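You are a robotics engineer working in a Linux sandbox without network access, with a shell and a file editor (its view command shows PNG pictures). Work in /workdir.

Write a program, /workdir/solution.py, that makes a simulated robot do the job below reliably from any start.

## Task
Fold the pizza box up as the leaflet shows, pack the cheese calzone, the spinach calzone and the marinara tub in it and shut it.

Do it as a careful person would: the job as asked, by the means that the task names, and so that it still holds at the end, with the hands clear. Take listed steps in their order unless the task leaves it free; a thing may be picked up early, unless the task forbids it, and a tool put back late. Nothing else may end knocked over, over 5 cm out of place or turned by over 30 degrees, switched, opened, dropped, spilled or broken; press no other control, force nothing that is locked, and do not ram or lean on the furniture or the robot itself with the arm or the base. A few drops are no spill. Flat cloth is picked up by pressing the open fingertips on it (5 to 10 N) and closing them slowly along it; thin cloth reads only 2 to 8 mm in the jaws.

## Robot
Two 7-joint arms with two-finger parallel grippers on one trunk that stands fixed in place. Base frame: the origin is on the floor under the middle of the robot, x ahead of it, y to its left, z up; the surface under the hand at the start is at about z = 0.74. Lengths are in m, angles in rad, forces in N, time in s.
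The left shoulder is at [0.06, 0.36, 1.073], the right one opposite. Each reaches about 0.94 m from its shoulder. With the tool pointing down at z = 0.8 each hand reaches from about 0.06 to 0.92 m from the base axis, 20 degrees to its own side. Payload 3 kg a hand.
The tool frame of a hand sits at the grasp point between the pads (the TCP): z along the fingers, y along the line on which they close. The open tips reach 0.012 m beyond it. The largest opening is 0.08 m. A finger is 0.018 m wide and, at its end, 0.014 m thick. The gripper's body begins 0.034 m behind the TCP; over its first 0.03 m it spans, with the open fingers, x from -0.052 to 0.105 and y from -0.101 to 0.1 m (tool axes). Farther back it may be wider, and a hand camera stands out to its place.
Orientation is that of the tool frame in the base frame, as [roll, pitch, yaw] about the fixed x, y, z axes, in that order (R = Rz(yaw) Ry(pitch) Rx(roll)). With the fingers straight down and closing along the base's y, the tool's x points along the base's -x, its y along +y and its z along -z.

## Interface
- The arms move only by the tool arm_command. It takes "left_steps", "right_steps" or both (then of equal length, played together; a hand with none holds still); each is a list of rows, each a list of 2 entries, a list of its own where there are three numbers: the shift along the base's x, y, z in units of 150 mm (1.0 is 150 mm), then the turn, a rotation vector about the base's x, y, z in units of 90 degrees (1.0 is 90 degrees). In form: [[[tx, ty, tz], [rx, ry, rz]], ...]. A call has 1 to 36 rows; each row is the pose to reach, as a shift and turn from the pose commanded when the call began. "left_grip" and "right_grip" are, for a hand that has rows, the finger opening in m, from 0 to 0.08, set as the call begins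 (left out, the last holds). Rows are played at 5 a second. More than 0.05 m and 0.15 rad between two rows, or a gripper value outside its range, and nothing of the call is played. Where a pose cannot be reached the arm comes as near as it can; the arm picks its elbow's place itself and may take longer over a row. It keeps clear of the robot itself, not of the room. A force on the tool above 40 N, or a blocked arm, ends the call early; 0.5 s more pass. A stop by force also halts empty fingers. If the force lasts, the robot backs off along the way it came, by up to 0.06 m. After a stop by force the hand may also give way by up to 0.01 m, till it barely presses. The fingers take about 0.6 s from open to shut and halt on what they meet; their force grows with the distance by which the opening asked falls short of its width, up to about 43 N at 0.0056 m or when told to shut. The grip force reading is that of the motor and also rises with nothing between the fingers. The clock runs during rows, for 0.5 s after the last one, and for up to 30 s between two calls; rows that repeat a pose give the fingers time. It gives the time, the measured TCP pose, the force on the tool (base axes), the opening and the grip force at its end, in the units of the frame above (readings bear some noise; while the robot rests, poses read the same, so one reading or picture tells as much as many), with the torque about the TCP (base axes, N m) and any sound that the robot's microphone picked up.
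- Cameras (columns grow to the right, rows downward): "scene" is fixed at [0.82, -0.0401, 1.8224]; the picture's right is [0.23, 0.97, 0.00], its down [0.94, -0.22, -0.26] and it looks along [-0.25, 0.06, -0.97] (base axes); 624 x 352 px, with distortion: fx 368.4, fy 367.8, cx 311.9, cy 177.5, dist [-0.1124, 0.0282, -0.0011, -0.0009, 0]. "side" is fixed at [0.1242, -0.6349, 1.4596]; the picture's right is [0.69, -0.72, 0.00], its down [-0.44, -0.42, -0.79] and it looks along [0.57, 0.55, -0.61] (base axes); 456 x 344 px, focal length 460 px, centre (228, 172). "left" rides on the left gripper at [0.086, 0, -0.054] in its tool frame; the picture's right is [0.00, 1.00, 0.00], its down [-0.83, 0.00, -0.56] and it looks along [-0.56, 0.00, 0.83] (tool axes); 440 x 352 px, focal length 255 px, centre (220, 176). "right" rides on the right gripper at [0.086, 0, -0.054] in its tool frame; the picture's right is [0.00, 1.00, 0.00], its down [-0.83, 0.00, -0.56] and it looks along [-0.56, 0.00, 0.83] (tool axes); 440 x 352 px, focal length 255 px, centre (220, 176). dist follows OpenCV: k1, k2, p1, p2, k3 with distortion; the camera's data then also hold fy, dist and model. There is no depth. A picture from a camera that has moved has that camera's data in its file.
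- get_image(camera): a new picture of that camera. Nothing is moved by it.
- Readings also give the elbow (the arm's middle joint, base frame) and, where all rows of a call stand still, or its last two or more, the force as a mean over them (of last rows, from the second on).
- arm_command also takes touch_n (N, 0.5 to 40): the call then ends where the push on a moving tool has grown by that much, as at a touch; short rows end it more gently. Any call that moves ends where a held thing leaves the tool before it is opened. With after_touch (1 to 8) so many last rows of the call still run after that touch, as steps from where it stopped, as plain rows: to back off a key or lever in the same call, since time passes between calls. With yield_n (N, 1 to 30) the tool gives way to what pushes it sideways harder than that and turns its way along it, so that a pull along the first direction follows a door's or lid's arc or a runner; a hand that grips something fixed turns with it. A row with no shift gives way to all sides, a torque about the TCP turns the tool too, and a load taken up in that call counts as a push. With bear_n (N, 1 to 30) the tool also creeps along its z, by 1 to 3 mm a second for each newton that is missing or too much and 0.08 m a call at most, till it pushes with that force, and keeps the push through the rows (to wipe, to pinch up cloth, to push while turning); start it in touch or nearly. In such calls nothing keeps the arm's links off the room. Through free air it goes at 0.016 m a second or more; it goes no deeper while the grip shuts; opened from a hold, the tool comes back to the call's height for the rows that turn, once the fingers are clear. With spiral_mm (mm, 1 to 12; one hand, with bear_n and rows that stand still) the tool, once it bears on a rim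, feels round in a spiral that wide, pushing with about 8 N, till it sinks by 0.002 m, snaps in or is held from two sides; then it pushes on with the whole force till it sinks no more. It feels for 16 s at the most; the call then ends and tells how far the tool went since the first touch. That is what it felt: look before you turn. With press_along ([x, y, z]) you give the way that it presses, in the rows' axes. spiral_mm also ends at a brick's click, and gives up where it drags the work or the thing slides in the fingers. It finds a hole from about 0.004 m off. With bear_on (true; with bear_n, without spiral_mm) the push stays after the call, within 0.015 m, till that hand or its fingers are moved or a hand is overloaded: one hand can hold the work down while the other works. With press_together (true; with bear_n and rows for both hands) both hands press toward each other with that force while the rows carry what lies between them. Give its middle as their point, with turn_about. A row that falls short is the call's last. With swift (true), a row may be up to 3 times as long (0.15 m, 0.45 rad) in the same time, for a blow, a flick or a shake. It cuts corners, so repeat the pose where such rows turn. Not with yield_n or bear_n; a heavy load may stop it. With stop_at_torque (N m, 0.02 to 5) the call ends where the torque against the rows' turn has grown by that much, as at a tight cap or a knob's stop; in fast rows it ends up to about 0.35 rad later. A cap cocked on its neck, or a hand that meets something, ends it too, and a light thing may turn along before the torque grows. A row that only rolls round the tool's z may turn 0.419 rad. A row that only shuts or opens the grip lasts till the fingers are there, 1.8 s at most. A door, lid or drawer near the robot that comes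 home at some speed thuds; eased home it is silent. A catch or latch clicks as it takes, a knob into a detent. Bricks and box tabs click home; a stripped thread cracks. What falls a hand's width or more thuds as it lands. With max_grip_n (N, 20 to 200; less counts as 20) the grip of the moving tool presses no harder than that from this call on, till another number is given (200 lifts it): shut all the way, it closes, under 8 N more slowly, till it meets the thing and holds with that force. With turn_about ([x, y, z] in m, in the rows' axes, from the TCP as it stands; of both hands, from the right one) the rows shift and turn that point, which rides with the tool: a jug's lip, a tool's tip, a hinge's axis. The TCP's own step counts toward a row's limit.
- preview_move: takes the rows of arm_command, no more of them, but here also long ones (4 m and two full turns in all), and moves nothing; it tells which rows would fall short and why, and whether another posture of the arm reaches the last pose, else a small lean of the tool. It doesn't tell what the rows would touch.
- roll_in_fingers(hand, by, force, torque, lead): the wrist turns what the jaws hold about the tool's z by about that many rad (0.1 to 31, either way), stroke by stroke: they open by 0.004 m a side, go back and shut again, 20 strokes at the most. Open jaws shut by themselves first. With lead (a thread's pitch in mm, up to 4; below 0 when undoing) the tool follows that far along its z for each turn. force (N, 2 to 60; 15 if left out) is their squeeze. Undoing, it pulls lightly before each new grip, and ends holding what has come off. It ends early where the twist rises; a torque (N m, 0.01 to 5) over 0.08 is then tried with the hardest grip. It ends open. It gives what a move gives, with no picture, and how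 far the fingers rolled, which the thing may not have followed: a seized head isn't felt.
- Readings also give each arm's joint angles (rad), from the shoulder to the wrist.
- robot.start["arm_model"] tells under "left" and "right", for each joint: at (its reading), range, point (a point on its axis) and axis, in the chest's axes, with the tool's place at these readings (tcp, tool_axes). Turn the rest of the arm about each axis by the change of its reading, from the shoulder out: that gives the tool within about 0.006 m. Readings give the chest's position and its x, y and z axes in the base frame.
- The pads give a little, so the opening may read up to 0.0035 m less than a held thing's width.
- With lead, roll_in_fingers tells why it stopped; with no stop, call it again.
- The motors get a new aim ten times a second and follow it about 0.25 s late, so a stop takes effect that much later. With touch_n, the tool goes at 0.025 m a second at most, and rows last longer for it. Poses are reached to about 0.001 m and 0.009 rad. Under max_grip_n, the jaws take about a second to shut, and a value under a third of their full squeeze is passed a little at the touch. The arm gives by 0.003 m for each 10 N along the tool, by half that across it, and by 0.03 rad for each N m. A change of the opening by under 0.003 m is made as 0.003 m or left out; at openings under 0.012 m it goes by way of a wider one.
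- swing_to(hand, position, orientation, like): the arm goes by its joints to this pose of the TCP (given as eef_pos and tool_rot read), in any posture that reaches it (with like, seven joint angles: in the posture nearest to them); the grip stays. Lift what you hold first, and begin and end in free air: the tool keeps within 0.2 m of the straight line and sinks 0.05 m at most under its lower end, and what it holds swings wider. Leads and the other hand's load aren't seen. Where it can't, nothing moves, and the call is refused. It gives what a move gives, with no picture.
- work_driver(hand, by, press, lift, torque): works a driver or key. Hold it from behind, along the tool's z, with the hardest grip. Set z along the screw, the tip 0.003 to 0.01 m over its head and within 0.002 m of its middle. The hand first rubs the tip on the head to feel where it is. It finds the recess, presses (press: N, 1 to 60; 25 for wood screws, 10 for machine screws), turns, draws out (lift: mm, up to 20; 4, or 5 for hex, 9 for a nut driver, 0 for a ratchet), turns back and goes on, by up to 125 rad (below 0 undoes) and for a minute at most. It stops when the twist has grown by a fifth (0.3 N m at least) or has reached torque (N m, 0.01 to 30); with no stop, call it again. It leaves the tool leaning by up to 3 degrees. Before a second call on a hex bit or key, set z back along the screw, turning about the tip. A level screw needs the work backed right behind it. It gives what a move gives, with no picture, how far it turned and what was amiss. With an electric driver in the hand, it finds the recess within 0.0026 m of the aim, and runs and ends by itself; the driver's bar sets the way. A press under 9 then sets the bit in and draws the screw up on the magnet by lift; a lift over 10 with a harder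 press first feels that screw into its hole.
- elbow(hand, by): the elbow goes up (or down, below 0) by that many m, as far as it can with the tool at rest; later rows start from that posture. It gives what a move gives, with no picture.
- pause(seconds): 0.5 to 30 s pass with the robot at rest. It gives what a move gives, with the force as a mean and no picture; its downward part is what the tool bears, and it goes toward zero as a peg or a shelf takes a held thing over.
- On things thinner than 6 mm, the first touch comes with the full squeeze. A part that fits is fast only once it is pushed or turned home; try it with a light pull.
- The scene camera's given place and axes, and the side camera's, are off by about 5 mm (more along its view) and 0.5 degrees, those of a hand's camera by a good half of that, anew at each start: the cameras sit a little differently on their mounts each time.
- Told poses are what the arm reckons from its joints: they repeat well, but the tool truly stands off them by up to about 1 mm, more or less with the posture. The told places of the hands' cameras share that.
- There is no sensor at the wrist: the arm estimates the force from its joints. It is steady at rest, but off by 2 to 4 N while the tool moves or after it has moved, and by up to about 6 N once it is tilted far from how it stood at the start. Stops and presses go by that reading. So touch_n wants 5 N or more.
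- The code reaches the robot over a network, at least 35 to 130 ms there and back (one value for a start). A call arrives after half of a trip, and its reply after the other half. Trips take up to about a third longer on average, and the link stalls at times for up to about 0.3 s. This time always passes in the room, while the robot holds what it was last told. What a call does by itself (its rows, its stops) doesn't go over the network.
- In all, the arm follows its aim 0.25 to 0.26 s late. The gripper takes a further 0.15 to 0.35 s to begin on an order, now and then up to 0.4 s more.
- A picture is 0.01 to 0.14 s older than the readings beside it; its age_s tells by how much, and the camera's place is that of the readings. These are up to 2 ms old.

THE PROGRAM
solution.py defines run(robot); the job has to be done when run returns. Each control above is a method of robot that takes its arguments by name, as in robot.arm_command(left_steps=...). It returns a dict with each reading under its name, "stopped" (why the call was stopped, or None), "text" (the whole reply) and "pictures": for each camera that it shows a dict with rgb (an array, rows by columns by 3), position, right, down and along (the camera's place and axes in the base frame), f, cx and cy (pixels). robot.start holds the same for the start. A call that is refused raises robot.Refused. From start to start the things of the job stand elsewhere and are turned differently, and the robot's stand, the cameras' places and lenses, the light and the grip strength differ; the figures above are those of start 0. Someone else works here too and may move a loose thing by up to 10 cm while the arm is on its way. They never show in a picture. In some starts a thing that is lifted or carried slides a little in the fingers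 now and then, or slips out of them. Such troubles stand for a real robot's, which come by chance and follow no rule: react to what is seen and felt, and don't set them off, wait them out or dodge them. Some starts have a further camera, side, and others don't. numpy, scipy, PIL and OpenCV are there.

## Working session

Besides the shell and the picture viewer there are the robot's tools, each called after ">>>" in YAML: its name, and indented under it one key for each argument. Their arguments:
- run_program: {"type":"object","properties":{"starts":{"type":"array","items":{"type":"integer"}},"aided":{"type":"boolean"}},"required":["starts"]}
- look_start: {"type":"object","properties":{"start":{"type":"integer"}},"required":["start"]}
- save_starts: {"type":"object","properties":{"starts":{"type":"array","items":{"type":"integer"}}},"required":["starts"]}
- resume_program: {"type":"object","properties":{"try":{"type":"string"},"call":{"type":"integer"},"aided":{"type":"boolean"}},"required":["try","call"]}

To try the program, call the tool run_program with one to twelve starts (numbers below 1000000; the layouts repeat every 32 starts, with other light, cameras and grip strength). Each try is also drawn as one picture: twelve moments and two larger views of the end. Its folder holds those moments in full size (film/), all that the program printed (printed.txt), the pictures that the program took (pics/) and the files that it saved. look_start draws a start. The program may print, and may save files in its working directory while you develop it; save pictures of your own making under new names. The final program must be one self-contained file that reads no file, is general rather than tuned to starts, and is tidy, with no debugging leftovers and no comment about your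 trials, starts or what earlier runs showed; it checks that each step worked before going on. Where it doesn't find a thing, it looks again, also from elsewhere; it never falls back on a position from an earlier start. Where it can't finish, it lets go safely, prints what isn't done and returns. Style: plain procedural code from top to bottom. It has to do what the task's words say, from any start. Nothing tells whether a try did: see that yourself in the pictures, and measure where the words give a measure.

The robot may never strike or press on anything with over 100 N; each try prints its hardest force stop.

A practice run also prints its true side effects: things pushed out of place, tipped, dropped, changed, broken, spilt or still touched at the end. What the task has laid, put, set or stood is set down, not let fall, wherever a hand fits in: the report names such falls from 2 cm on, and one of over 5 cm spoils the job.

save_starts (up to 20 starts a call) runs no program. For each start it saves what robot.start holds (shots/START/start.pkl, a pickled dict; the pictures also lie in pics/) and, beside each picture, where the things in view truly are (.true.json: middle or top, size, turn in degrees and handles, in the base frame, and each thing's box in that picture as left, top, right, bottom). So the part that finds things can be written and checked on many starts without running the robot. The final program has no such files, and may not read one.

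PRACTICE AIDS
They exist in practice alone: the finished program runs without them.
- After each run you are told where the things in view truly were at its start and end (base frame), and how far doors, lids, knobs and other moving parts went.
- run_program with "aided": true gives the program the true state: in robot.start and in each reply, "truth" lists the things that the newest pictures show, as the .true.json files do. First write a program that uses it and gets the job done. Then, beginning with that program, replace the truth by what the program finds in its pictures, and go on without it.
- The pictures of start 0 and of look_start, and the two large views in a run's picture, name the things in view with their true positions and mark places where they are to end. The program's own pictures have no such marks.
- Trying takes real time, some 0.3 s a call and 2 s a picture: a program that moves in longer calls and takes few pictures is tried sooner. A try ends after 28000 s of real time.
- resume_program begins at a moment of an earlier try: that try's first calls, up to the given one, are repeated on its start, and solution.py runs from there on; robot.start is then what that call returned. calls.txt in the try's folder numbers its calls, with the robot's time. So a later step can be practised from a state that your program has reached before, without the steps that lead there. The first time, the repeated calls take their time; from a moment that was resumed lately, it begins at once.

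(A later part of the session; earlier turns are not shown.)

```bash
cd /workdir; ls; cat exp1.py; wc -l src/*.py; cat build.sh
```

```text
__pycache__
build.sh
dry.py
dry2.py
dry3.py
exp.py
exp1.py
kin.py
last.sh
lay.py
lg.sh
lib0.py
m.png
main.py
mont.py
old
pics
runs
shots
solution.py
src
start0
sub.py
t1.py
tf.py
tv.py
vis.py
def pusher(hand, back, lid, x, depth):
    hinge, along, normal = lid_frame(back, lid)
    side = SIDE_OF[hand]
    axes = tool_axes((-side, 0, -1), vec(0, -side, 0))
    return on_box(hinge + 140 * along + depth * normal + (side * x, 0, 0) - axes @ (-9, 47 * side, 12), axes)
def push(places, **options):
    play({hand: [pusher(hand, *place) for place in places] for hand in HANDS}, **options)
    log('    cmd', fmt(places[-1])); probe()
back, lid = state['folds']['back wall'], state['folds']['lid']
for hand in HANDS:
    travel(hand, raised(pusher(hand, back, lid, 190, 21), 30))
push([(back, lid, 165, 21), (back, lid, 120, 21)], left_grip=.08, right_grip=.08)
push([(back + 1, lid, 104, 21)], step=0.005)
push(sweep((back + 1, lid, 104, 21), (60, 3, 104, 21), 5), step=0.015)
push(sweep((60, 3, 104, 21), (89, 8, 104, 21), 5), step=0.015)
push(sweep((89, 8, 104, 21), (90, 28, 104, 22), 5), step=0.015)
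push([(90, 32, 95, 25)], step=0.005)
push([(90, 36, 86, 27)], step=0.005)
push(sweep((90, 36, 86, 27), (90, 50, 86, 27), 5), step=0.008)
push(sweep((90, 50, 86, 27), (90, 68, 86, 27), 5), step=0.008)
wait(35)
push([(90, 68, 100, 27)], step=0.005)
push([(90, 68, 140, 27), (90, 30, 190, 27)])
  272 src/a_base.py
  228 src/b_vision.py
  137 src/c_table.py
   97 src/d_look.py
   87 src/dev.py
  231 src/e_food.py
  494 src/f_fold.py
  104 src/g_run.py
 1650 total
#!/bin/bash
# ./build.sh            -> final solution.py
# ./build.sh dev 'USE_TRUTH=1;RESUME=("036_start27",5);LAST=9'
cd /workdir; cat src/[a-c]_*.py src/d_look.py src/[e-g]_*.py > main.py
if [ "$1" = dev ]; then (cat main.py; echo "USE_TRUTH=0;EXP=None;PROBE=();PROBECAM='left';RESUME=None;LAST=99;$2"; cat src/dev.py) > solution.py; else cp main.py solution.py; fi
python3 solution.py; wc -l main.py
```

```bash
cd /workdir; cat src/a_base.py
```

```text
"""Fold a pizza box from its flat blank, pack two calzones and a tub of sauce in it and shut it.

A pose is a pair (position, axes) in the base frame, in metres. Places on the box are given in
millimetres in the box's own frame: its origin lies under the middle of the box's floor, Y points
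to the front wall and Z up. Angles are in degrees.
"""
import itertools

import cv2
import numpy as np
from scipy.spatial.transform import Rotation

HANDS = ('left', 'right')
OTHER = {'left': 'right', 'right': 'left'}
SIDE_OF = {'left': -1, 'right': 1}      # the side of the box (sign of X) on which each hand works
NAME_OF = {-1: 'right', 1: 'left'}      # those sides as seen from the front of the box
TABLE_Z = 0.74
DOWN = np.diag([-1.0, 1.0, -1.0])       # fingers down, camera toward the robot
CAMERA_AT = np.array([0.086, 0.0, -0.054])
CAMERA_TILT = 34.0
SET_TIME = 35                           # seconds for which a fold is held so that its crease sets
TRIES = 3

state = {}                              # the robot, its last readings and all that has been found


class Setback(Exception):
    """A step did not go as it should."""


# ---------------------------------------------------------------- geometry

def vec(*values):
    return np.array(values, float)


def unit(v):
    return np.asarray(v, float) / np.linalg.norm(v)


def cos_sin(angle):
    return np.cos(np.radians(angle)), np.sin(np.radians(angle))


def turn(axis, angle):
    """Rotation matrix about an axis."""
    x, y, z = unit(axis)
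    c, s = cos_sin(angle)
    cross = np.array([[0, -z, y], [z, 0, -x], [-y, x, 0]])
    return np.eye(3) + s * cross + (1 - c) * cross @ cross


def yawed(angle):
    return turn((0, 0, 1), angle)


def wrap(angle):
    return (angle + 180) % 360 - 180


def rotation_between(start, end):
    return Rotation.from_matrix(end @ start.T).as_rotvec()


def tool_axes(fingers, closing):
    """Tool axes with the fingers pointing one way and closing along another."""
    z = unit(fingers)
    y = unit(closing - z * np.dot(closing, z))
    return np.column_stack([np.cross(y, z), y, z])


def leaning(lean, camera):
    """Fingers down and closing along X; the camera is toward Y (1) or -Y (-1), the hand leans that way."""
    c, s = cos_sin(lean)
    return tool_axes((0, -camera * s, -c), vec(camera, 0, 0))


def box_point(point):
    x, y, yaw = state['box']
    return vec(x, y, TABLE_Z) + yawed(yaw) @ np.asarray(point, float) / 1000


def on_box(point, axes):
    return box_point(point), yawed(state['box'][2]) @ axes


def turned_about(pose, point, axis, angle):
    """The pose turned about a line that is given in the box's frame."""
    centre, rotation = box_point(point), turn(yawed(state['box'][2]) @ axis, angle)
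    return centre + rotation @ (pose[0] - centre), rotation @ pose[1]


def raised(pose, mm):
    return pose[0] + vec(0, 0, mm / 1000), pose[1]


def backed(pose, mm):
    return pose[0] - pose[1][:, 2] * mm / 1000, pose[1]


def sweep(start, end, step):
    """Values from just after start to end, no farther apart than step."""
    count = int(np.ceil(np.max(np.abs(np.subtract(end, start))) / step))
    return np.linspace(start, end, max(count, 1) + 1)[1:]


# ---------------------------------------------------------------- arm kinematics

def arm_at(hand, joints):
    """Tool pose, and a point and the axis of each joint, for these joint angles."""
    start = state['robot'].start
    model = start['arm_model'][hand]
    place, axes = np.array(start['chest position']), np.array(start['chest axes']).T
    points, directions = [], []
    for angle, zero, point, axis in zip(joints, model['at'], np.array(model['point']), model['axis']):
        points.append(place + axes @ point)
        directions.append(axes @ unit(axis))
        axes = axes @ turn(axis, np.degrees(angle - zero))
        place = points[-1] - axes @ point
    tool = place + axes @ model['tcp'], axes @ np.array(model['tool_axes']).T
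    return tool, np.array(points), np.array(directions)


def solve_arm(hand, pose, joints):
    """Joint angles for a pose, found from the given ones, and their least room to a limit (rad).

    The room is below zero where the pose is missed."""
    low, high = np.array(state['robot'].start['arm_model'][hand]['range']).T
    for _ in range(80):
        tool, points, directions = arm_at(hand, joints)
        miss = np.r_[pose[0] - tool[0], 0.3 * rotation_between(tool[1], pose[1])]
        jacobian = np.vstack([np.cross(directions, tool[0] - points).T, 0.3 * directions.T])
        inverse = jacobian.T @ np.linalg.inv(jacobian @ jacobian.T + 1e-4 * np.eye(6))
        change = inverse @ miss
        change *= min(1, 0.3 / (np.abs(change).max() + 1e-9))
        off_middle = (2 * joints - low - high) / (high - low)
        change -= (np.eye(7) - inverse @ jacobian) @ (0.1 * off_middle ** 3)
        joints, before = np.clip(joints + change, low, high), joints
        if np.abs(joints - before).max() < 3e-3:
            break
    if np.linalg.norm(miss) > 0.002:
        return joints, -np.linalg.norm(miss)
    return joints, np.minimum(joints - low, high - joints).min()


def posture(hand, pose):
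    """The elbow-up posture that reaches a pose best, as solve_arm gives it."""
    seeds = [vec(0.2, 0.1, 0.1, 2.0, 0.0, 1.1, roll) for roll in (-2.8, -0.8, 1.2)]
    return max((solve_arm(hand, pose, seed) for seed in seeds), key=lambda found: found[1])


def can_follow(hand, poses):
    """Whether the arm can pass through the poses with room to spare in every joint."""
    joints, room = posture(hand, poses[0])
    for pose in poses[1:]:
        if room < 0.12:
            break
        joints, room = solve_arm(hand, pose, joints)
    return room >= 0.12


# ---------------------------------------------------------------- moving

def measured(hand):
    reply = state['reply']
    return np.array(reply[hand + '_eef_pos']), Rotation.from_euler('xyz', reply[hand + '_tool_rot']).as_matrix()


def aim(hand):
    return state['aim'][hand]


def opening(hand):
    return state['reply'][hand + '_opening'] * 1000


def rows_through(paths, step, twist):
    """Split the hands' paths into equally many poses, at most step (m) and twist (rad) apart."""
    rows = {hand: [] for hand in paths}
    last = {hand: aim(hand) for hand in paths}
    for index in range(max(len(path) for path in paths.values())):
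        goal = {hand: path[min(index, len(path) - 1)] for hand, path in paths.items()}
        moves = {hand: (goal[hand][0] - last[hand][0], rotation_between(last[hand][1], goal[hand][1]))
                 for hand in paths}
        longest = max(max(np.linalg.norm(shift) / step, np.linalg.norm(spin) / twist) for shift, spin in moves.values())
        for hand, (shift, spin) in moves.items():
            for part in sweep(0, 1, 1 / max(longest, 1)):
                axes = Rotation.from_rotvec(part * spin).as_matrix() @ last[hand][1]
                rows[hand].append((last[hand][0] + part * shift, axes))
        last = goal
    return rows


def play(paths, step=0.04, twist=0.14, may_stop=False, **options):
    """Take one hand or both through their poses. Returns whether the move was stopped on its way."""
    rows = rows_through(paths, step, twist)
    for first in range(0, len(next(iter(rows.values()))), 36):
        for hand in paths:
            place, axes = aim(hand)
            options[hand + '_steps'] = [
                [((row[0] - place) / 0.15).tolist(), (rotation_between(axes, row[1]) / (np.pi / 2)).tolist()]
                for row in rows[hand][first:first + 36]]
        reply = state['reply'] = state['robot'].arm_command(**options)
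        state['clicks'] += sum(line.count('click') for line in reply['text'].splitlines() if line.startswith('heard'))
        short = [hand for hand in paths if hand + ' hand out of reach' in reply['text']]
        for hand in HANDS:
            if reply['stopped'] or hand in short:
                state['aim'][hand] = measured(hand)
            elif hand in paths:
                state['aim'][hand] = rows[hand][first:first + 36][-1]
        if reply['stopped']:
            if may_stop or 'touch_n' in options:
                return True
            raise Setback(reply['stopped'])
        if short and not may_stop:
            raise Setback(f'the {short[0]} hand fell short')
    return False


def move(hand, *poses, width=None, **options):
    """Take one hand through poses; width is the opening (mm) to set on the way."""
    if width is not None:
        options[hand + '_grip'] = width / 1000
    return play({hand: list(poses)}, **options)


def grip(hand, width, rows=3, **options):
    move(hand, *[aim(hand)] * rows, width=width, may_stop=True, **options)


def pinch(hand, what, thickness=3):
    """Shut the fingers on card and make sure that it is between them."""
    grip(hand, 0, rows=4)
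    still_pinched(hand, what, thickness)


def still_pinched(hand, what, thickness=3):
    if not 0.5 * thickness < opening(hand) < thickness + 3:
        raise Setback(f'the {what} is not in the fingers')


def lift_off(hand, mm):
    """Rise from a press, during which the arm has crept on from its aim, and take the aim anew."""
    move(hand, raised(aim(hand), mm), may_stop=True)
    state['aim'][hand] = measured(hand)


def wait(seconds):
    for start in np.arange(0, seconds, 30):
        state['reply'] = state['robot'].pause(seconds=float(min(30, seconds - start)))


def travel(hand, pose):
    """Swing through free air to a pose, rising first if the hand is low."""
    low = (TABLE_Z + 0.18 - aim(hand)[0][2]) * 1000
    if low > 5:
        move(hand, raised(aim(hand), low), may_stop=True)
    reply = state['reply'] = state['robot'].swing_to(
        hand=hand, position=pose[0].tolist(), orientation=Rotation.from_matrix(pose[1]).as_euler('xyz').tolist(),
        like=posture(hand, pose)[0].tolist())
    for each in HANDS if reply['stopped'] else [hand]:
        state['aim'][each] = measured(each)
    if reply['stopped']:
        raise Setback(reply['stopped'])


def park(hand):
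    """Put a hand out of the way, high and to its own side."""
    place = vec(0.42, 0.5, 1.05) if hand == 'left' else vec(0.42, -0.6, 1.05)
    if np.linalg.norm(aim(hand)[0] - place) > 0.02:
        travel(hand, (place, yawed(60 * SIDE_OF[hand]) @ DOWN))
```

```bash
cd /workdir; cat src/f_fold.py
```

```text
# ---------------------------------------------------------------- shifting the box

def fork_spot():
    """The Y at which the flat right side is taken: toward the end of it that lies nearer to the robot."""
    return 40 if state['box'][2] > -8 else -60


def edge_place():
    """Where the flat blank, turned as it lies, has its right side over the table's edge so that a finger gets under it."""
    hinge = box_point((-91.5, fork_spot(), 0))
    return state['box'][0] + state['edge'] - 0.018 - hinge[0], -0.15, state['box'][2]


def fold_place():
    """Where the tray is folded: square to the table's edge, with a corner of the front wall over it."""
    return state['edge'] + 0.05, -0.15, 0


def lid_place():
    """Where the lid is raised: its flap hangs over the table's edge."""
    return state['edge'] + 0.07, -0.09, -20


def packing_place():
    """Where the box is packed and shut: its lid lies toward the robot, between the two hands."""
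    return max(state['edge'] + 0.10, 0.6), -0.02, -90


def is_tray():
    return state['folds']['inner wall'] > 70


def box_path(goal):
    """Places of the box from where it is to the goal."""
    change = np.subtract(goal, state['box'])
    change[2] = wrap(change[2])
    longest = max(np.linalg.norm(change[:2]) / 0.02, abs(change[2]) / 5, 1)
    return [tuple(state['box'] + part * change) for part in np.r_[0, sweep(0, 1, 1 / longest)]]


def lies_at(goal, slack):
    """Whether the box is at the goal; slack (mm) is allowed toward the robot and, threefold, sideways."""
    x, y, yaw = np.subtract(goal, state['box'])
    return abs(x) * 1000 < slack and abs(y) * 1000 < 3 * slack and abs(wrap(yaw)) < slack / 2


def shift_box(hand, goal, **options):
    """Move the hand so that the box, which it holds, comes to the goal; from here on the box counts as being there."""
    (place, axes), back = aim(hand), yawed(-state['box'][2])
    point, poses = back @ (place - box_point((0, 0, 0))) * 1000, []
    for state['box'] in box_path(goal):
        poses.append(on_box(point, back @ axes))
    move(hand, *poses, **options)


def touch_card(x, y, axes):
    """Set the open fingertips of the right hand on card that lies flat on the table."""
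    park('left')
    travel('right', on_box((x, y, 200), axes))
    move('right', on_box((x, y, 90), axes), on_box((x, y, 30), axes), width=70)
    if not move('right', on_box((x, y, 6), axes), touch_n=6) or aim('right')[0][2] > TABLE_Z + 0.022:
        raise Setback('the flat card was not felt')


def drag_blank():
    """Drag the flat blank to the table's edge under the right fingertips, which slip on it in part."""
    for _ in range(10):
        if lies_at(edge_place(), 11):
            return
        touch_card(0, -45, DOWN)
        move('right', *[aim('right')] * 4, bear_n=12)
        shift_box('right', edge_place(), step=0.008, bear_n=12, may_stop=True)
        lift_off('right', 60)
        locate_box('right')
    raise Setback("the blank does not come to the table's edge")


def slide_blank(slack):
    """Hold the blank by its raised right side and slide it till it lies at the place for folding."""
    for _ in range(4):
        if lies_at(fold_place(), slack):
            return
        park('right')
        take_side('left', 0)
        shift_box('left', fold_place(), step=0.015, twist=0.06)
        let_go('left', 40)
        locate_box('left')
    raise Setback('the blank does not come to its place')


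def press_tabs():
    """Press the rolled front wall down with the palm of the left hand, which straddles it."""
    grip('left', 16)
    move('left', on_box((0, 93.2, 25), DOWN), step=0.004)
    move('left', *[aim('left')] * 8, bear_n=30, may_stop=True)
    lift_off('left', 24)


def slide_tray(goal, slack):
    """Hold the tray by its front wall and slide it till it lies at the goal."""
    for _ in range(3):
        if lies_at(goal, slack):
            return
        park('right')
        travel('left', on_box((0, 93.2, 200), DOWN))
        move('left', on_box((0, 93.2, 80), DOWN), width=50)
        approach('left', on_box((0, 93.2, 34), DOWN))
        pinch('left', 'front wall', 9)
        move('left', on_box((0, 93.2, 35), DOWN))
        shift_box('left', goal, step=0.015, twist=0.08)
        still_pinched('left', 'front wall', 9)
        press_tabs()
        let_go('left')
        locate_box('left')
    raise Setback('the tray does not come to its place')


# ---------------------------------------------------------------- folding the tray

def approach(hand, pose):
    """Go the last bit to a pose, and give up at a touch."""
    if move(hand, pose, touch_n=10):
        if np.linalg.norm(aim(hand)[0] - pose[0]) > 0.004:
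            raise Setback('the fingers met something on their way')
        move(hand, pose)


def let_go(hand, width=35, back=70):
    grip(hand, width)
    move(hand, backed(aim(hand), back))


def side_pose(side, angle, y, reach=37, off=0, lift=0):
    """Fingers astride a side wall or its ear at that angle, reach mm from the hinge and off mm from its plane."""
    c, s = cos_sin(angle)
    outward, normal = vec(side * c, 0, s), vec(-side * s, 0, c)
    return on_box(vec(side * 91.5, y, 1.5 + lift) + reach * outward + off * normal, tool_axes(-outward, normal))


def side_arc(side, start, end, y, lift=0):
    return [side_pose(side, angle, y, lift=lift) for angle in sweep(start, end, 7)]


def fork_side(hand, y, angle, tilted=lambda pose: pose):
    """Get the slanted open fingers round the edge of a flat side wall, and close them so that it rises to their angle."""
    side = SIDE_OF[hand]
    c, s = cos_sin(angle)
    short = 52 * (1 - c)
    travel(hand, tilted(side_pose(side, 65, y, 200)))
    move(hand, tilted(side_pose(side, 55, y, 125)), tilted(side_pose(side, angle, y, 75)), width=104 * s + 18)
    approach(hand, tilted(side_pose(side, angle, y, 35 - short)))
    move(hand, tilted(side_pose(side, angle, y, 37 - short, off=4)))
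    grip(hand, 20, rows=2)
    move(hand, tilted(side_pose(side, angle, y, 36)))
    pinch(hand, 'side wall')


def take_side(hand, y):
    """Pinch the side wall, which already stands up, and return its angle."""
    side = SIDE_OF[hand]
    angle = state['folds'][NAME_OF[side] + ' side']
    travel(hand, side_pose(side, 75, y, 190))
    move(hand, side_pose(side, angle, y, 100), side_pose(side, angle, y, 68), width=40)
    approach(hand, side_pose(side, angle, y))
    pinch(hand, 'side wall')
    return angle


def crease_side(hand, y, start):
    """Fold the pinched side wall past the upright, let its crease set, and ease it back."""
    side = SIDE_OF[hand]
    move(hand, *side_arc(side, start, 106, y, lift=3))
    still_pinched(hand, 'side wall')
    wait(SET_TIME)
    move(hand, *side_arc(side, 106, 57, y, lift=2))
    grip(hand, 15)
    move(hand, side_pose(side, 57, y))
    let_go(hand, 40)


def fold_right_side():
    if state['folds']['right side'] > 30:
        park('right')
        crease_side('left', 0, take_side('left', 0))
    else:
        drag_blank()
        park('right')
        fork_side('left', fork_spot(), 25)
        crease_side('left', fork_spot(), 25)


def fold_left_side():
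    """Tip the blank over the table's edge by its right side, so that the left side comes off the table."""
    slide_blank(5)
    park('right')
    edge = vec((state['edge'] - state['box'][0]) * 1000, 0, 0)

    def tilted(pose, angle=20):
        return turned_about(pose, edge, vec(0, -1, 0), angle)

    move('left', *side_arc(-1, take_side('left', 40), 75, 40))
    move('left', *[tilted(aim('left'), angle) for angle in sweep(0, 20, 5)])
    still_pinched('left', 'side wall')
    fork_side('right', -50, 28, tilted)
    let_go('left', 40)
    move('left', (aim('left')[0] + (0, 0.15, 0.1), aim('left')[1]))
    park('left')
    move('right', side_pose(1, 60, -50, lift=3), step=0.015)
    crease_side('right', -50, 60)


def fold_ear(hand, end):
    """Pinch an ear, raise its side wall by it and fold it inward."""
    side = SIDE_OF[hand]
    wall, ear = state['folds'][NAME_OF[side] + ' side'] + 12, state['folds'][ear_name(side, end)]

    def ear_pose(wall, ear, reach=39):
        c, s = cos_sin(wall)
        return turned_about(side_pose(side, wall, 122 * end, reach, lift=0.5), (side * 91.5, end * 93.2, 2),
                            vec(side * c, 0, s), ear * side * end)

    travel(hand, ear_pose(80, ear, 190))
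    move(hand, ear_pose(wall, ear, 100), ear_pose(wall, ear, 68), width=52)
    approach(hand, ear_pose(wall, ear))
    pinch(hand, 'ear')
    move(hand, *[ear_pose(angle, ear) for angle in sweep(wall, 84, 7)],
         *[ear_pose(84, angle) for angle in sweep(ear, 108, 7)])
    still_pinched(hand, 'ear')
    wait(SET_TIME)
    move(hand, *[ear_pose(*angles) for angles in sweep((84, 108), (67, 55), 7)])
    let_go(hand, 36, 60)


def fold_ears(hand):
    """Fold in both ears of one side wall, while the other hand keeps the box from turning."""
    slide_blank(20)
    if hand == 'right':
        park('right')
        take_side('left', 0)
    else:
        touch_card(20, -290, leaning(25, -1))
        move('right', raised(aim('right'), -6))
    for end in (-1, 1):
        if state['folds'][ear_name(SIDE_OF[hand], end)] < 45:
            fold_ear(hand, end)
    park(hand)
    let_go(OTHER[hand], 40 if hand == 'right' else 70)


def raise_front_wall():
    """Pin the floor with the right hand; a left fingertip lifts the front wall from below, where it overhangs."""
    slide_blank(8)
    x = max((state['edge'] - box_point((0, 190, 0))[0]) * 1000 - 27, -90)
    c, s = cos_sin(50)
    axes = tool_axes((0, -c, -s), vec(-1, 0, 0))

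    def tip_at(reach, angle, ahead=0):
        c, s = cos_sin(angle)
        return on_box(vec(x, 96.6 + reach * c + ahead, 1.5 + reach * s) - axes @ (9, 0, 12), axes)

    touch_card(0, -45, leaning(15, -1))
    move('right', raised(aim('right'), -9))
    travel('left', tip_at(240, 52))
    move('left', tip_at(170, 45), tip_at(140, 10), tip_at(101, -6.5, 25), width=0)
    approach('left', tip_at(101, -6.5))
    move('left', tip_at(92, 20), tip_at(78, 45), tip_at(62, 70), tip_at(48, 90), tip_at(42, 103), step=0.012)
    wait(SET_TIME)
    move('left', tip_at(42, 60), tip_at(90, 35), tip_at(180, 50), step=0.015)
    move('right', raised(aim('right'), 100))
    park('right')


def stand_sides_upright():
    """Bring both side walls upright and return the pose in which the right hand keeps them so, by their back ears."""
    def on_ears(angle, down):
        c, s = cos_sin(angle)
        return on_box((22 + 60.7 * c, -108, 60.7 * s - 31.5 - down), leaning(15, -1))

    park('left')
    travel('right', on_box((0, -160, 200), leaning(15, -1)))
    move('left', *side_arc(-1, take_side('left', 45), 90, 45))
    move('right', on_ears(88.6, -60), on_ears(88.6, -10), width=0)
    move('right', on_ears(88.6, 0), *[on_ears(angle, 3) for angle in (90, 100, 110, 118, 124)], on_ears(124, 5), step=0.005)
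    grip('left', 25)
    move('left', side_pose(-1, 88, 45, 130))
    move('right', on_ears(124, 9))
    return on_ears(124, 9)


def roll_front_wall():
    """Roll the front wall over the ears with the left fingers astride it, till its tabs click into the floor."""
    def astride(y, z, lean, width=40, finger=-1):
        c, s = cos_sin(lean)
        axes = tool_axes((0, -s, -c), vec(0, c, -s))
        return on_box(vec(0, y, z) - axes @ (0, finger * width / 2, 12), axes)

    def close(lean, width, z=17, to=0):
        pose = astride(98.1 + 22 * max(0, -cos_sin(lean)[1]), z, lean, width, finger=1)
        play({'left': [pose] * 3, 'right': [holding]}, twist=0.03, may_stop=True, left_grip=to / 1000)

    def rock(*leans):
        for lean in leans:
            close(lean, max(opening('left') - 3, 9.5 - 0.3 * min(lean, 0)))

    if state['folds']['wall top'] > 25:
        way = (140, 150, 42), (112, 71, 42), (69, 71, 42)
    else:
        way = [(y, z, 25) for y, z in ((200, 150), (190, 72), (140, 84), (110, 88), (88, 84), (72, 75))]
    slide_blank(30)
    holding = stand_sides_upright()
    move('left', on_box((-60, 130, 170), leaning(0, 1)), astride(*way[0]), astride(*way[1]), width=40)
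    move('left', *[astride(*place) for place in way[2:]], astride(63, 63, 25), step=0.01)
    state['folds'].update({'wall top': 42, 'inner wall': 51})       # how they spring back if they are let go too soon
    state['clicks'] = 0
    move('left', *[astride(99 - 40 * cos_sin(lean)[0], z, lean) for lean, z in ((17, 48), (8, 35), (0, 22))],
         step=0.005, twist=0.05)
    close(-5, 33, z=21, to=33)
    close(-10, 26, z=18, to=26)
    close(-10, 24)
    for _ in range(10):         # rocking the shut fingers walks the tabs over the floor, and then down into their slots
        rock(0)
        rock(*((12,) if opening('left') > 9.8 else (0, -6, -12)))
        if state['clicks'] >= 2:
            break
    else:
        raise Setback('the tabs have not clicked home')
    move('right', raised(holding, 4))
    press_tabs()
    move('right', on_box((-10, -130, 90), leaning(15, -1)), on_box((-10, -200, 180), leaning(15, -1)))
    park('right')
    let_go('left')


# ---------------------------------------------------------------- folding the lid

def lid_frame(back, lid):
    """The middle of the lid's hinge, the way along the lid and the normal of its inner face, for these angles."""
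    c, s = cos_sin(back)
    hinge = vec(0, -96.6 - 52.9 * c, 1.5 + 52.9 * s)
    c, s = cos_sin(back + lid)
    return hinge, vec(0, -c, s), vec(0, s, c)


def flap_frame(back, lid, flap):
    """As lid_frame, for the flap at the lid's end."""
    hinge, along, _ = lid_frame(back, lid)
    return (hinge + 183.1 * along, *lid_frame(back, lid + flap)[1:])


def flap_pose(back, lid, flap, reach=33):
    hinge, along, normal = flap_frame(back, lid, flap)
    return on_box(hinge + reach * along, tool_axes(-along, normal))


def raise_lid():
    """The left hand keeps the back ears in while the right one lifts the lid by its flap; then crease wall and flap."""
    def between_ears(y, z):
        return on_box((0, y, z), leaning(0, 1))

    def at_front(y, z):
        c, s = cos_sin(15)
        return on_box((-30, y, z), tool_axes((s, 0, -c), vec(0, 1, 0)))

    slide_tray(lid_place(), 5)
    back, lid, flap = (state['folds'][name] for name in ('back wall', 'lid', 'lid flap'))
    travel('left', between_ears(60, 200))
    travel('right', on_box((0, -400, 220), turn((1, 0, 0), 50) @ DOWN))
    move('right', flap_pose(back + 15, lid, flap, 120), flap_pose(back, lid, flap, 70), width=45)
    approach('right', flap_pose(back, lid, flap))
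    pinch('right', 'lid flap')
    move('right', *[flap_pose(*angles) for angles in sweep((back, lid, flap), (0, 0, 0), 5)])

    move('left', between_ears(0, 140), between_ears(-142, 110), between_ears(-142, 30), width=80)
    move('left', between_ears(-110, 28), between_ears(-86, 28), step=0.01)
    move('left', between_ears(-86, 10), touch_n=6)
    move('left', raised(aim('left'), -5))
    move('right', *[flap_pose(angle, 0, 0) for angle in sweep(0, 45, 5)])
    grip('left', 0)
    move('left', between_ears(-86, 55), between_ears(-86, 135))

    move('left', at_front(110, 135), at_front(110, 85), width=60)
    approach('left', at_front(110, 37))
    pinch('left', 'front wall', 9)
    move('left', at_front(93.2, 37), step=0.01)
    move('right', *[flap_pose(angle, 10, 0) for angle in sweep(35, 90, 5)])
    still_pinched('right', 'lid flap')
    wait(SET_TIME)
    move('right', *[flap_pose(*angles, 0) for angles in sweep((90, 10), (40, 0), 8)])

    move('right', *[flap_pose(40, 0, angle) for angle in sweep(0, 112, 8)])
    still_pinched('right', 'lid flap')
    wait(SET_TIME)
    move('right', *[flap_pose(40, 0, angle) for angle in sweep(112, 60, 8)])
    let_go('right', 40)
    park('right')
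    let_go('left')


def fold_wings():
    """Both hands pinch the lid's wings; each in turn folds its wing in while the other steadies the lid."""
    def wing_pose(hand, angle, reach=28):
        hinge, along, normal = lid_frame(state['folds']['back wall'], state['folds']['lid'])
        side = SIDE_OF[hand]
        c, s = cos_sin(angle)
        outward, facing = vec(side * c, 0, 0) + s * normal, c * normal - vec(side * s, 0, 0)
        root = hinge + (87 * side, 0, 0) + (90 if hand == 'left' else 145) * along
        return on_box(root + reach * outward, tool_axes(-outward, side * facing))

    slide_tray(packing_place(), 8)
    angles = [state['folds'][NAME_OF[SIDE_OF[hand]] + ' lid wing'] for hand in HANDS]
    for hand in HANDS:
        travel(hand, wing_pose(hand, 45, 158))
    play({hand: [wing_pose(hand, angle / 2 + 20, 128), wing_pose(hand, angle, 65)] for hand, angle in zip(HANDS, angles)},
         left_grip=0.05, right_grip=0.05)
    for hand, angle in zip(HANDS, angles):
        approach(hand, wing_pose(hand, angle))
    play({hand: [aim(hand)] * 4 for hand in HANDS}, left_grip=0, right_grip=0, may_stop=True)
    for goal, seconds in (((115, 20), SET_TIME), ((55, 55), 0), ((50, 112), SET_TIME), ((55, 55), 0)):
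        for hand in HANDS:
            still_pinched(hand, 'lid wing')
        play({hand: [wing_pose(hand, step[k]) for step in sweep(angles, goal, 7)] for k, hand in enumerate(HANDS)})
        wait(seconds)
        angles = goal
    play({hand: [aim(hand)] * 3 for hand in HANDS}, left_grip=0.04, right_grip=0.04, may_stop=True)
    play({hand: [wing_pose(hand, 55, 118), wing_pose(hand, 45, 180)] for hand in HANDS})


# ---------------------------------------------------------------- shutting the box

def tuck_wings():
    """Squeeze the wings inward between two fingertips and swing the lid by them till they are inside the side walls."""
    def pusher(hand, back, lid, x):
        hinge, along, normal = lid_frame(back, lid)
        side = SIDE_OF[hand]
        axes = tool_axes((-side, 0, -1), vec(0, -side, 0))
        return on_box(hinge + 125 * along + 17 * normal + (side * x, 0, 0) - axes @ (-9, 0, 12), axes)

    def push(places, **options):
        play({hand: [pusher(hand, *place) for place in places] for hand in HANDS}, **options)

    slide_tray(packing_place(), 15)
    back, lid = state['folds']['back wall'], state['folds']['lid']
    for hand in HANDS:
        travel(hand, raised(pusher(hand, back, lid, 190), 30))
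    push([(back, lid, 165), (back, lid, 125)], left_grip=0, right_grip=0)
    push([(back, lid, 100), (back + 2, lid + 1, 92), (back + 4, lid + 2, 86)], step=0.005)
    push(sweep((back + 4, lid + 2, 86), (88, max(lid + 2, 8), 85), 5), step=0.015)
    push(sweep((88, max(lid + 2, 8), 85), (89, 42, 84.5), 5), step=0.012)
    push(sweep((89, 42, 84.5), (89, 66, 84.5), 5), step=0.008)
    wait(SET_TIME)
    push([(89, 66, 100)], step=0.005)
    push([(89, 66, 140), (89, 30, 190)])


def tuck_flap():
    """With the right fingertips behind the box, a left fingertip bends the flap in and presses the lid shut."""
    axes = leaning(14, 1)

    def tip_at(point):
        return on_box(point - axes @ (-9, 0, 12), axes)

    def on_lid(gape, along_lid=150):
        hinge, along, normal = lid_frame(90, 90 - gape)
        return tip_at(hinge + along_lid * along - 1.5 * normal + (0, -9, 1))

    def on_flap(gape, angle, reach=19):
        hinge, along, normal = flap_frame(90, 90 - gape, angle)
        return tip_at(hinge + reach * along - 1.5 * normal)

    def backstop(y, z):
        return on_box((0, y, z), leaning(0, -1))

    gape = 90 - state['folds']['lid']
    park('left')
    travel('right', backstop(-150, 200))
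    travel('left', raised(on_lid(gape + 12), 60))
    move('right', backstop(-125, 130), backstop(-120, 47), width=0)
    move('right', backstop(-107.5, 47), step=0.005)
    move('left', on_lid(gape + 12), on_lid(gape + 3), width=0)
    move('left', *[on_lid(angle) for angle in sweep(gape + 3, 20, 5)], step=0.008)
    move('left', on_lid(32), on_flap(28, 40, 25), on_flap(22, 55))
    move('left', *[on_flap(20, angle) for angle in sweep(55, 116, 8)])
    move('left', *[on_flap(*angles) for angles in sweep((20, 116), (9, 109), 1.6)])
    move('left', raised(on_flap(9, 70), 3), step=0.004)
    move('left', raised(aim('left'), 45), on_lid(20, 160), on_lid(10, 160))
    move('left', on_lid(0, 160), step=0.004)
    move('left', on_lid(-3, 160), touch_n=6)
    wait(SET_TIME)
    move('left', raised(aim('left'), 80))
    move('right', backstop(-125, 47), step=0.005)
    move('right', backstop(-135, 170))
    park('right')
```

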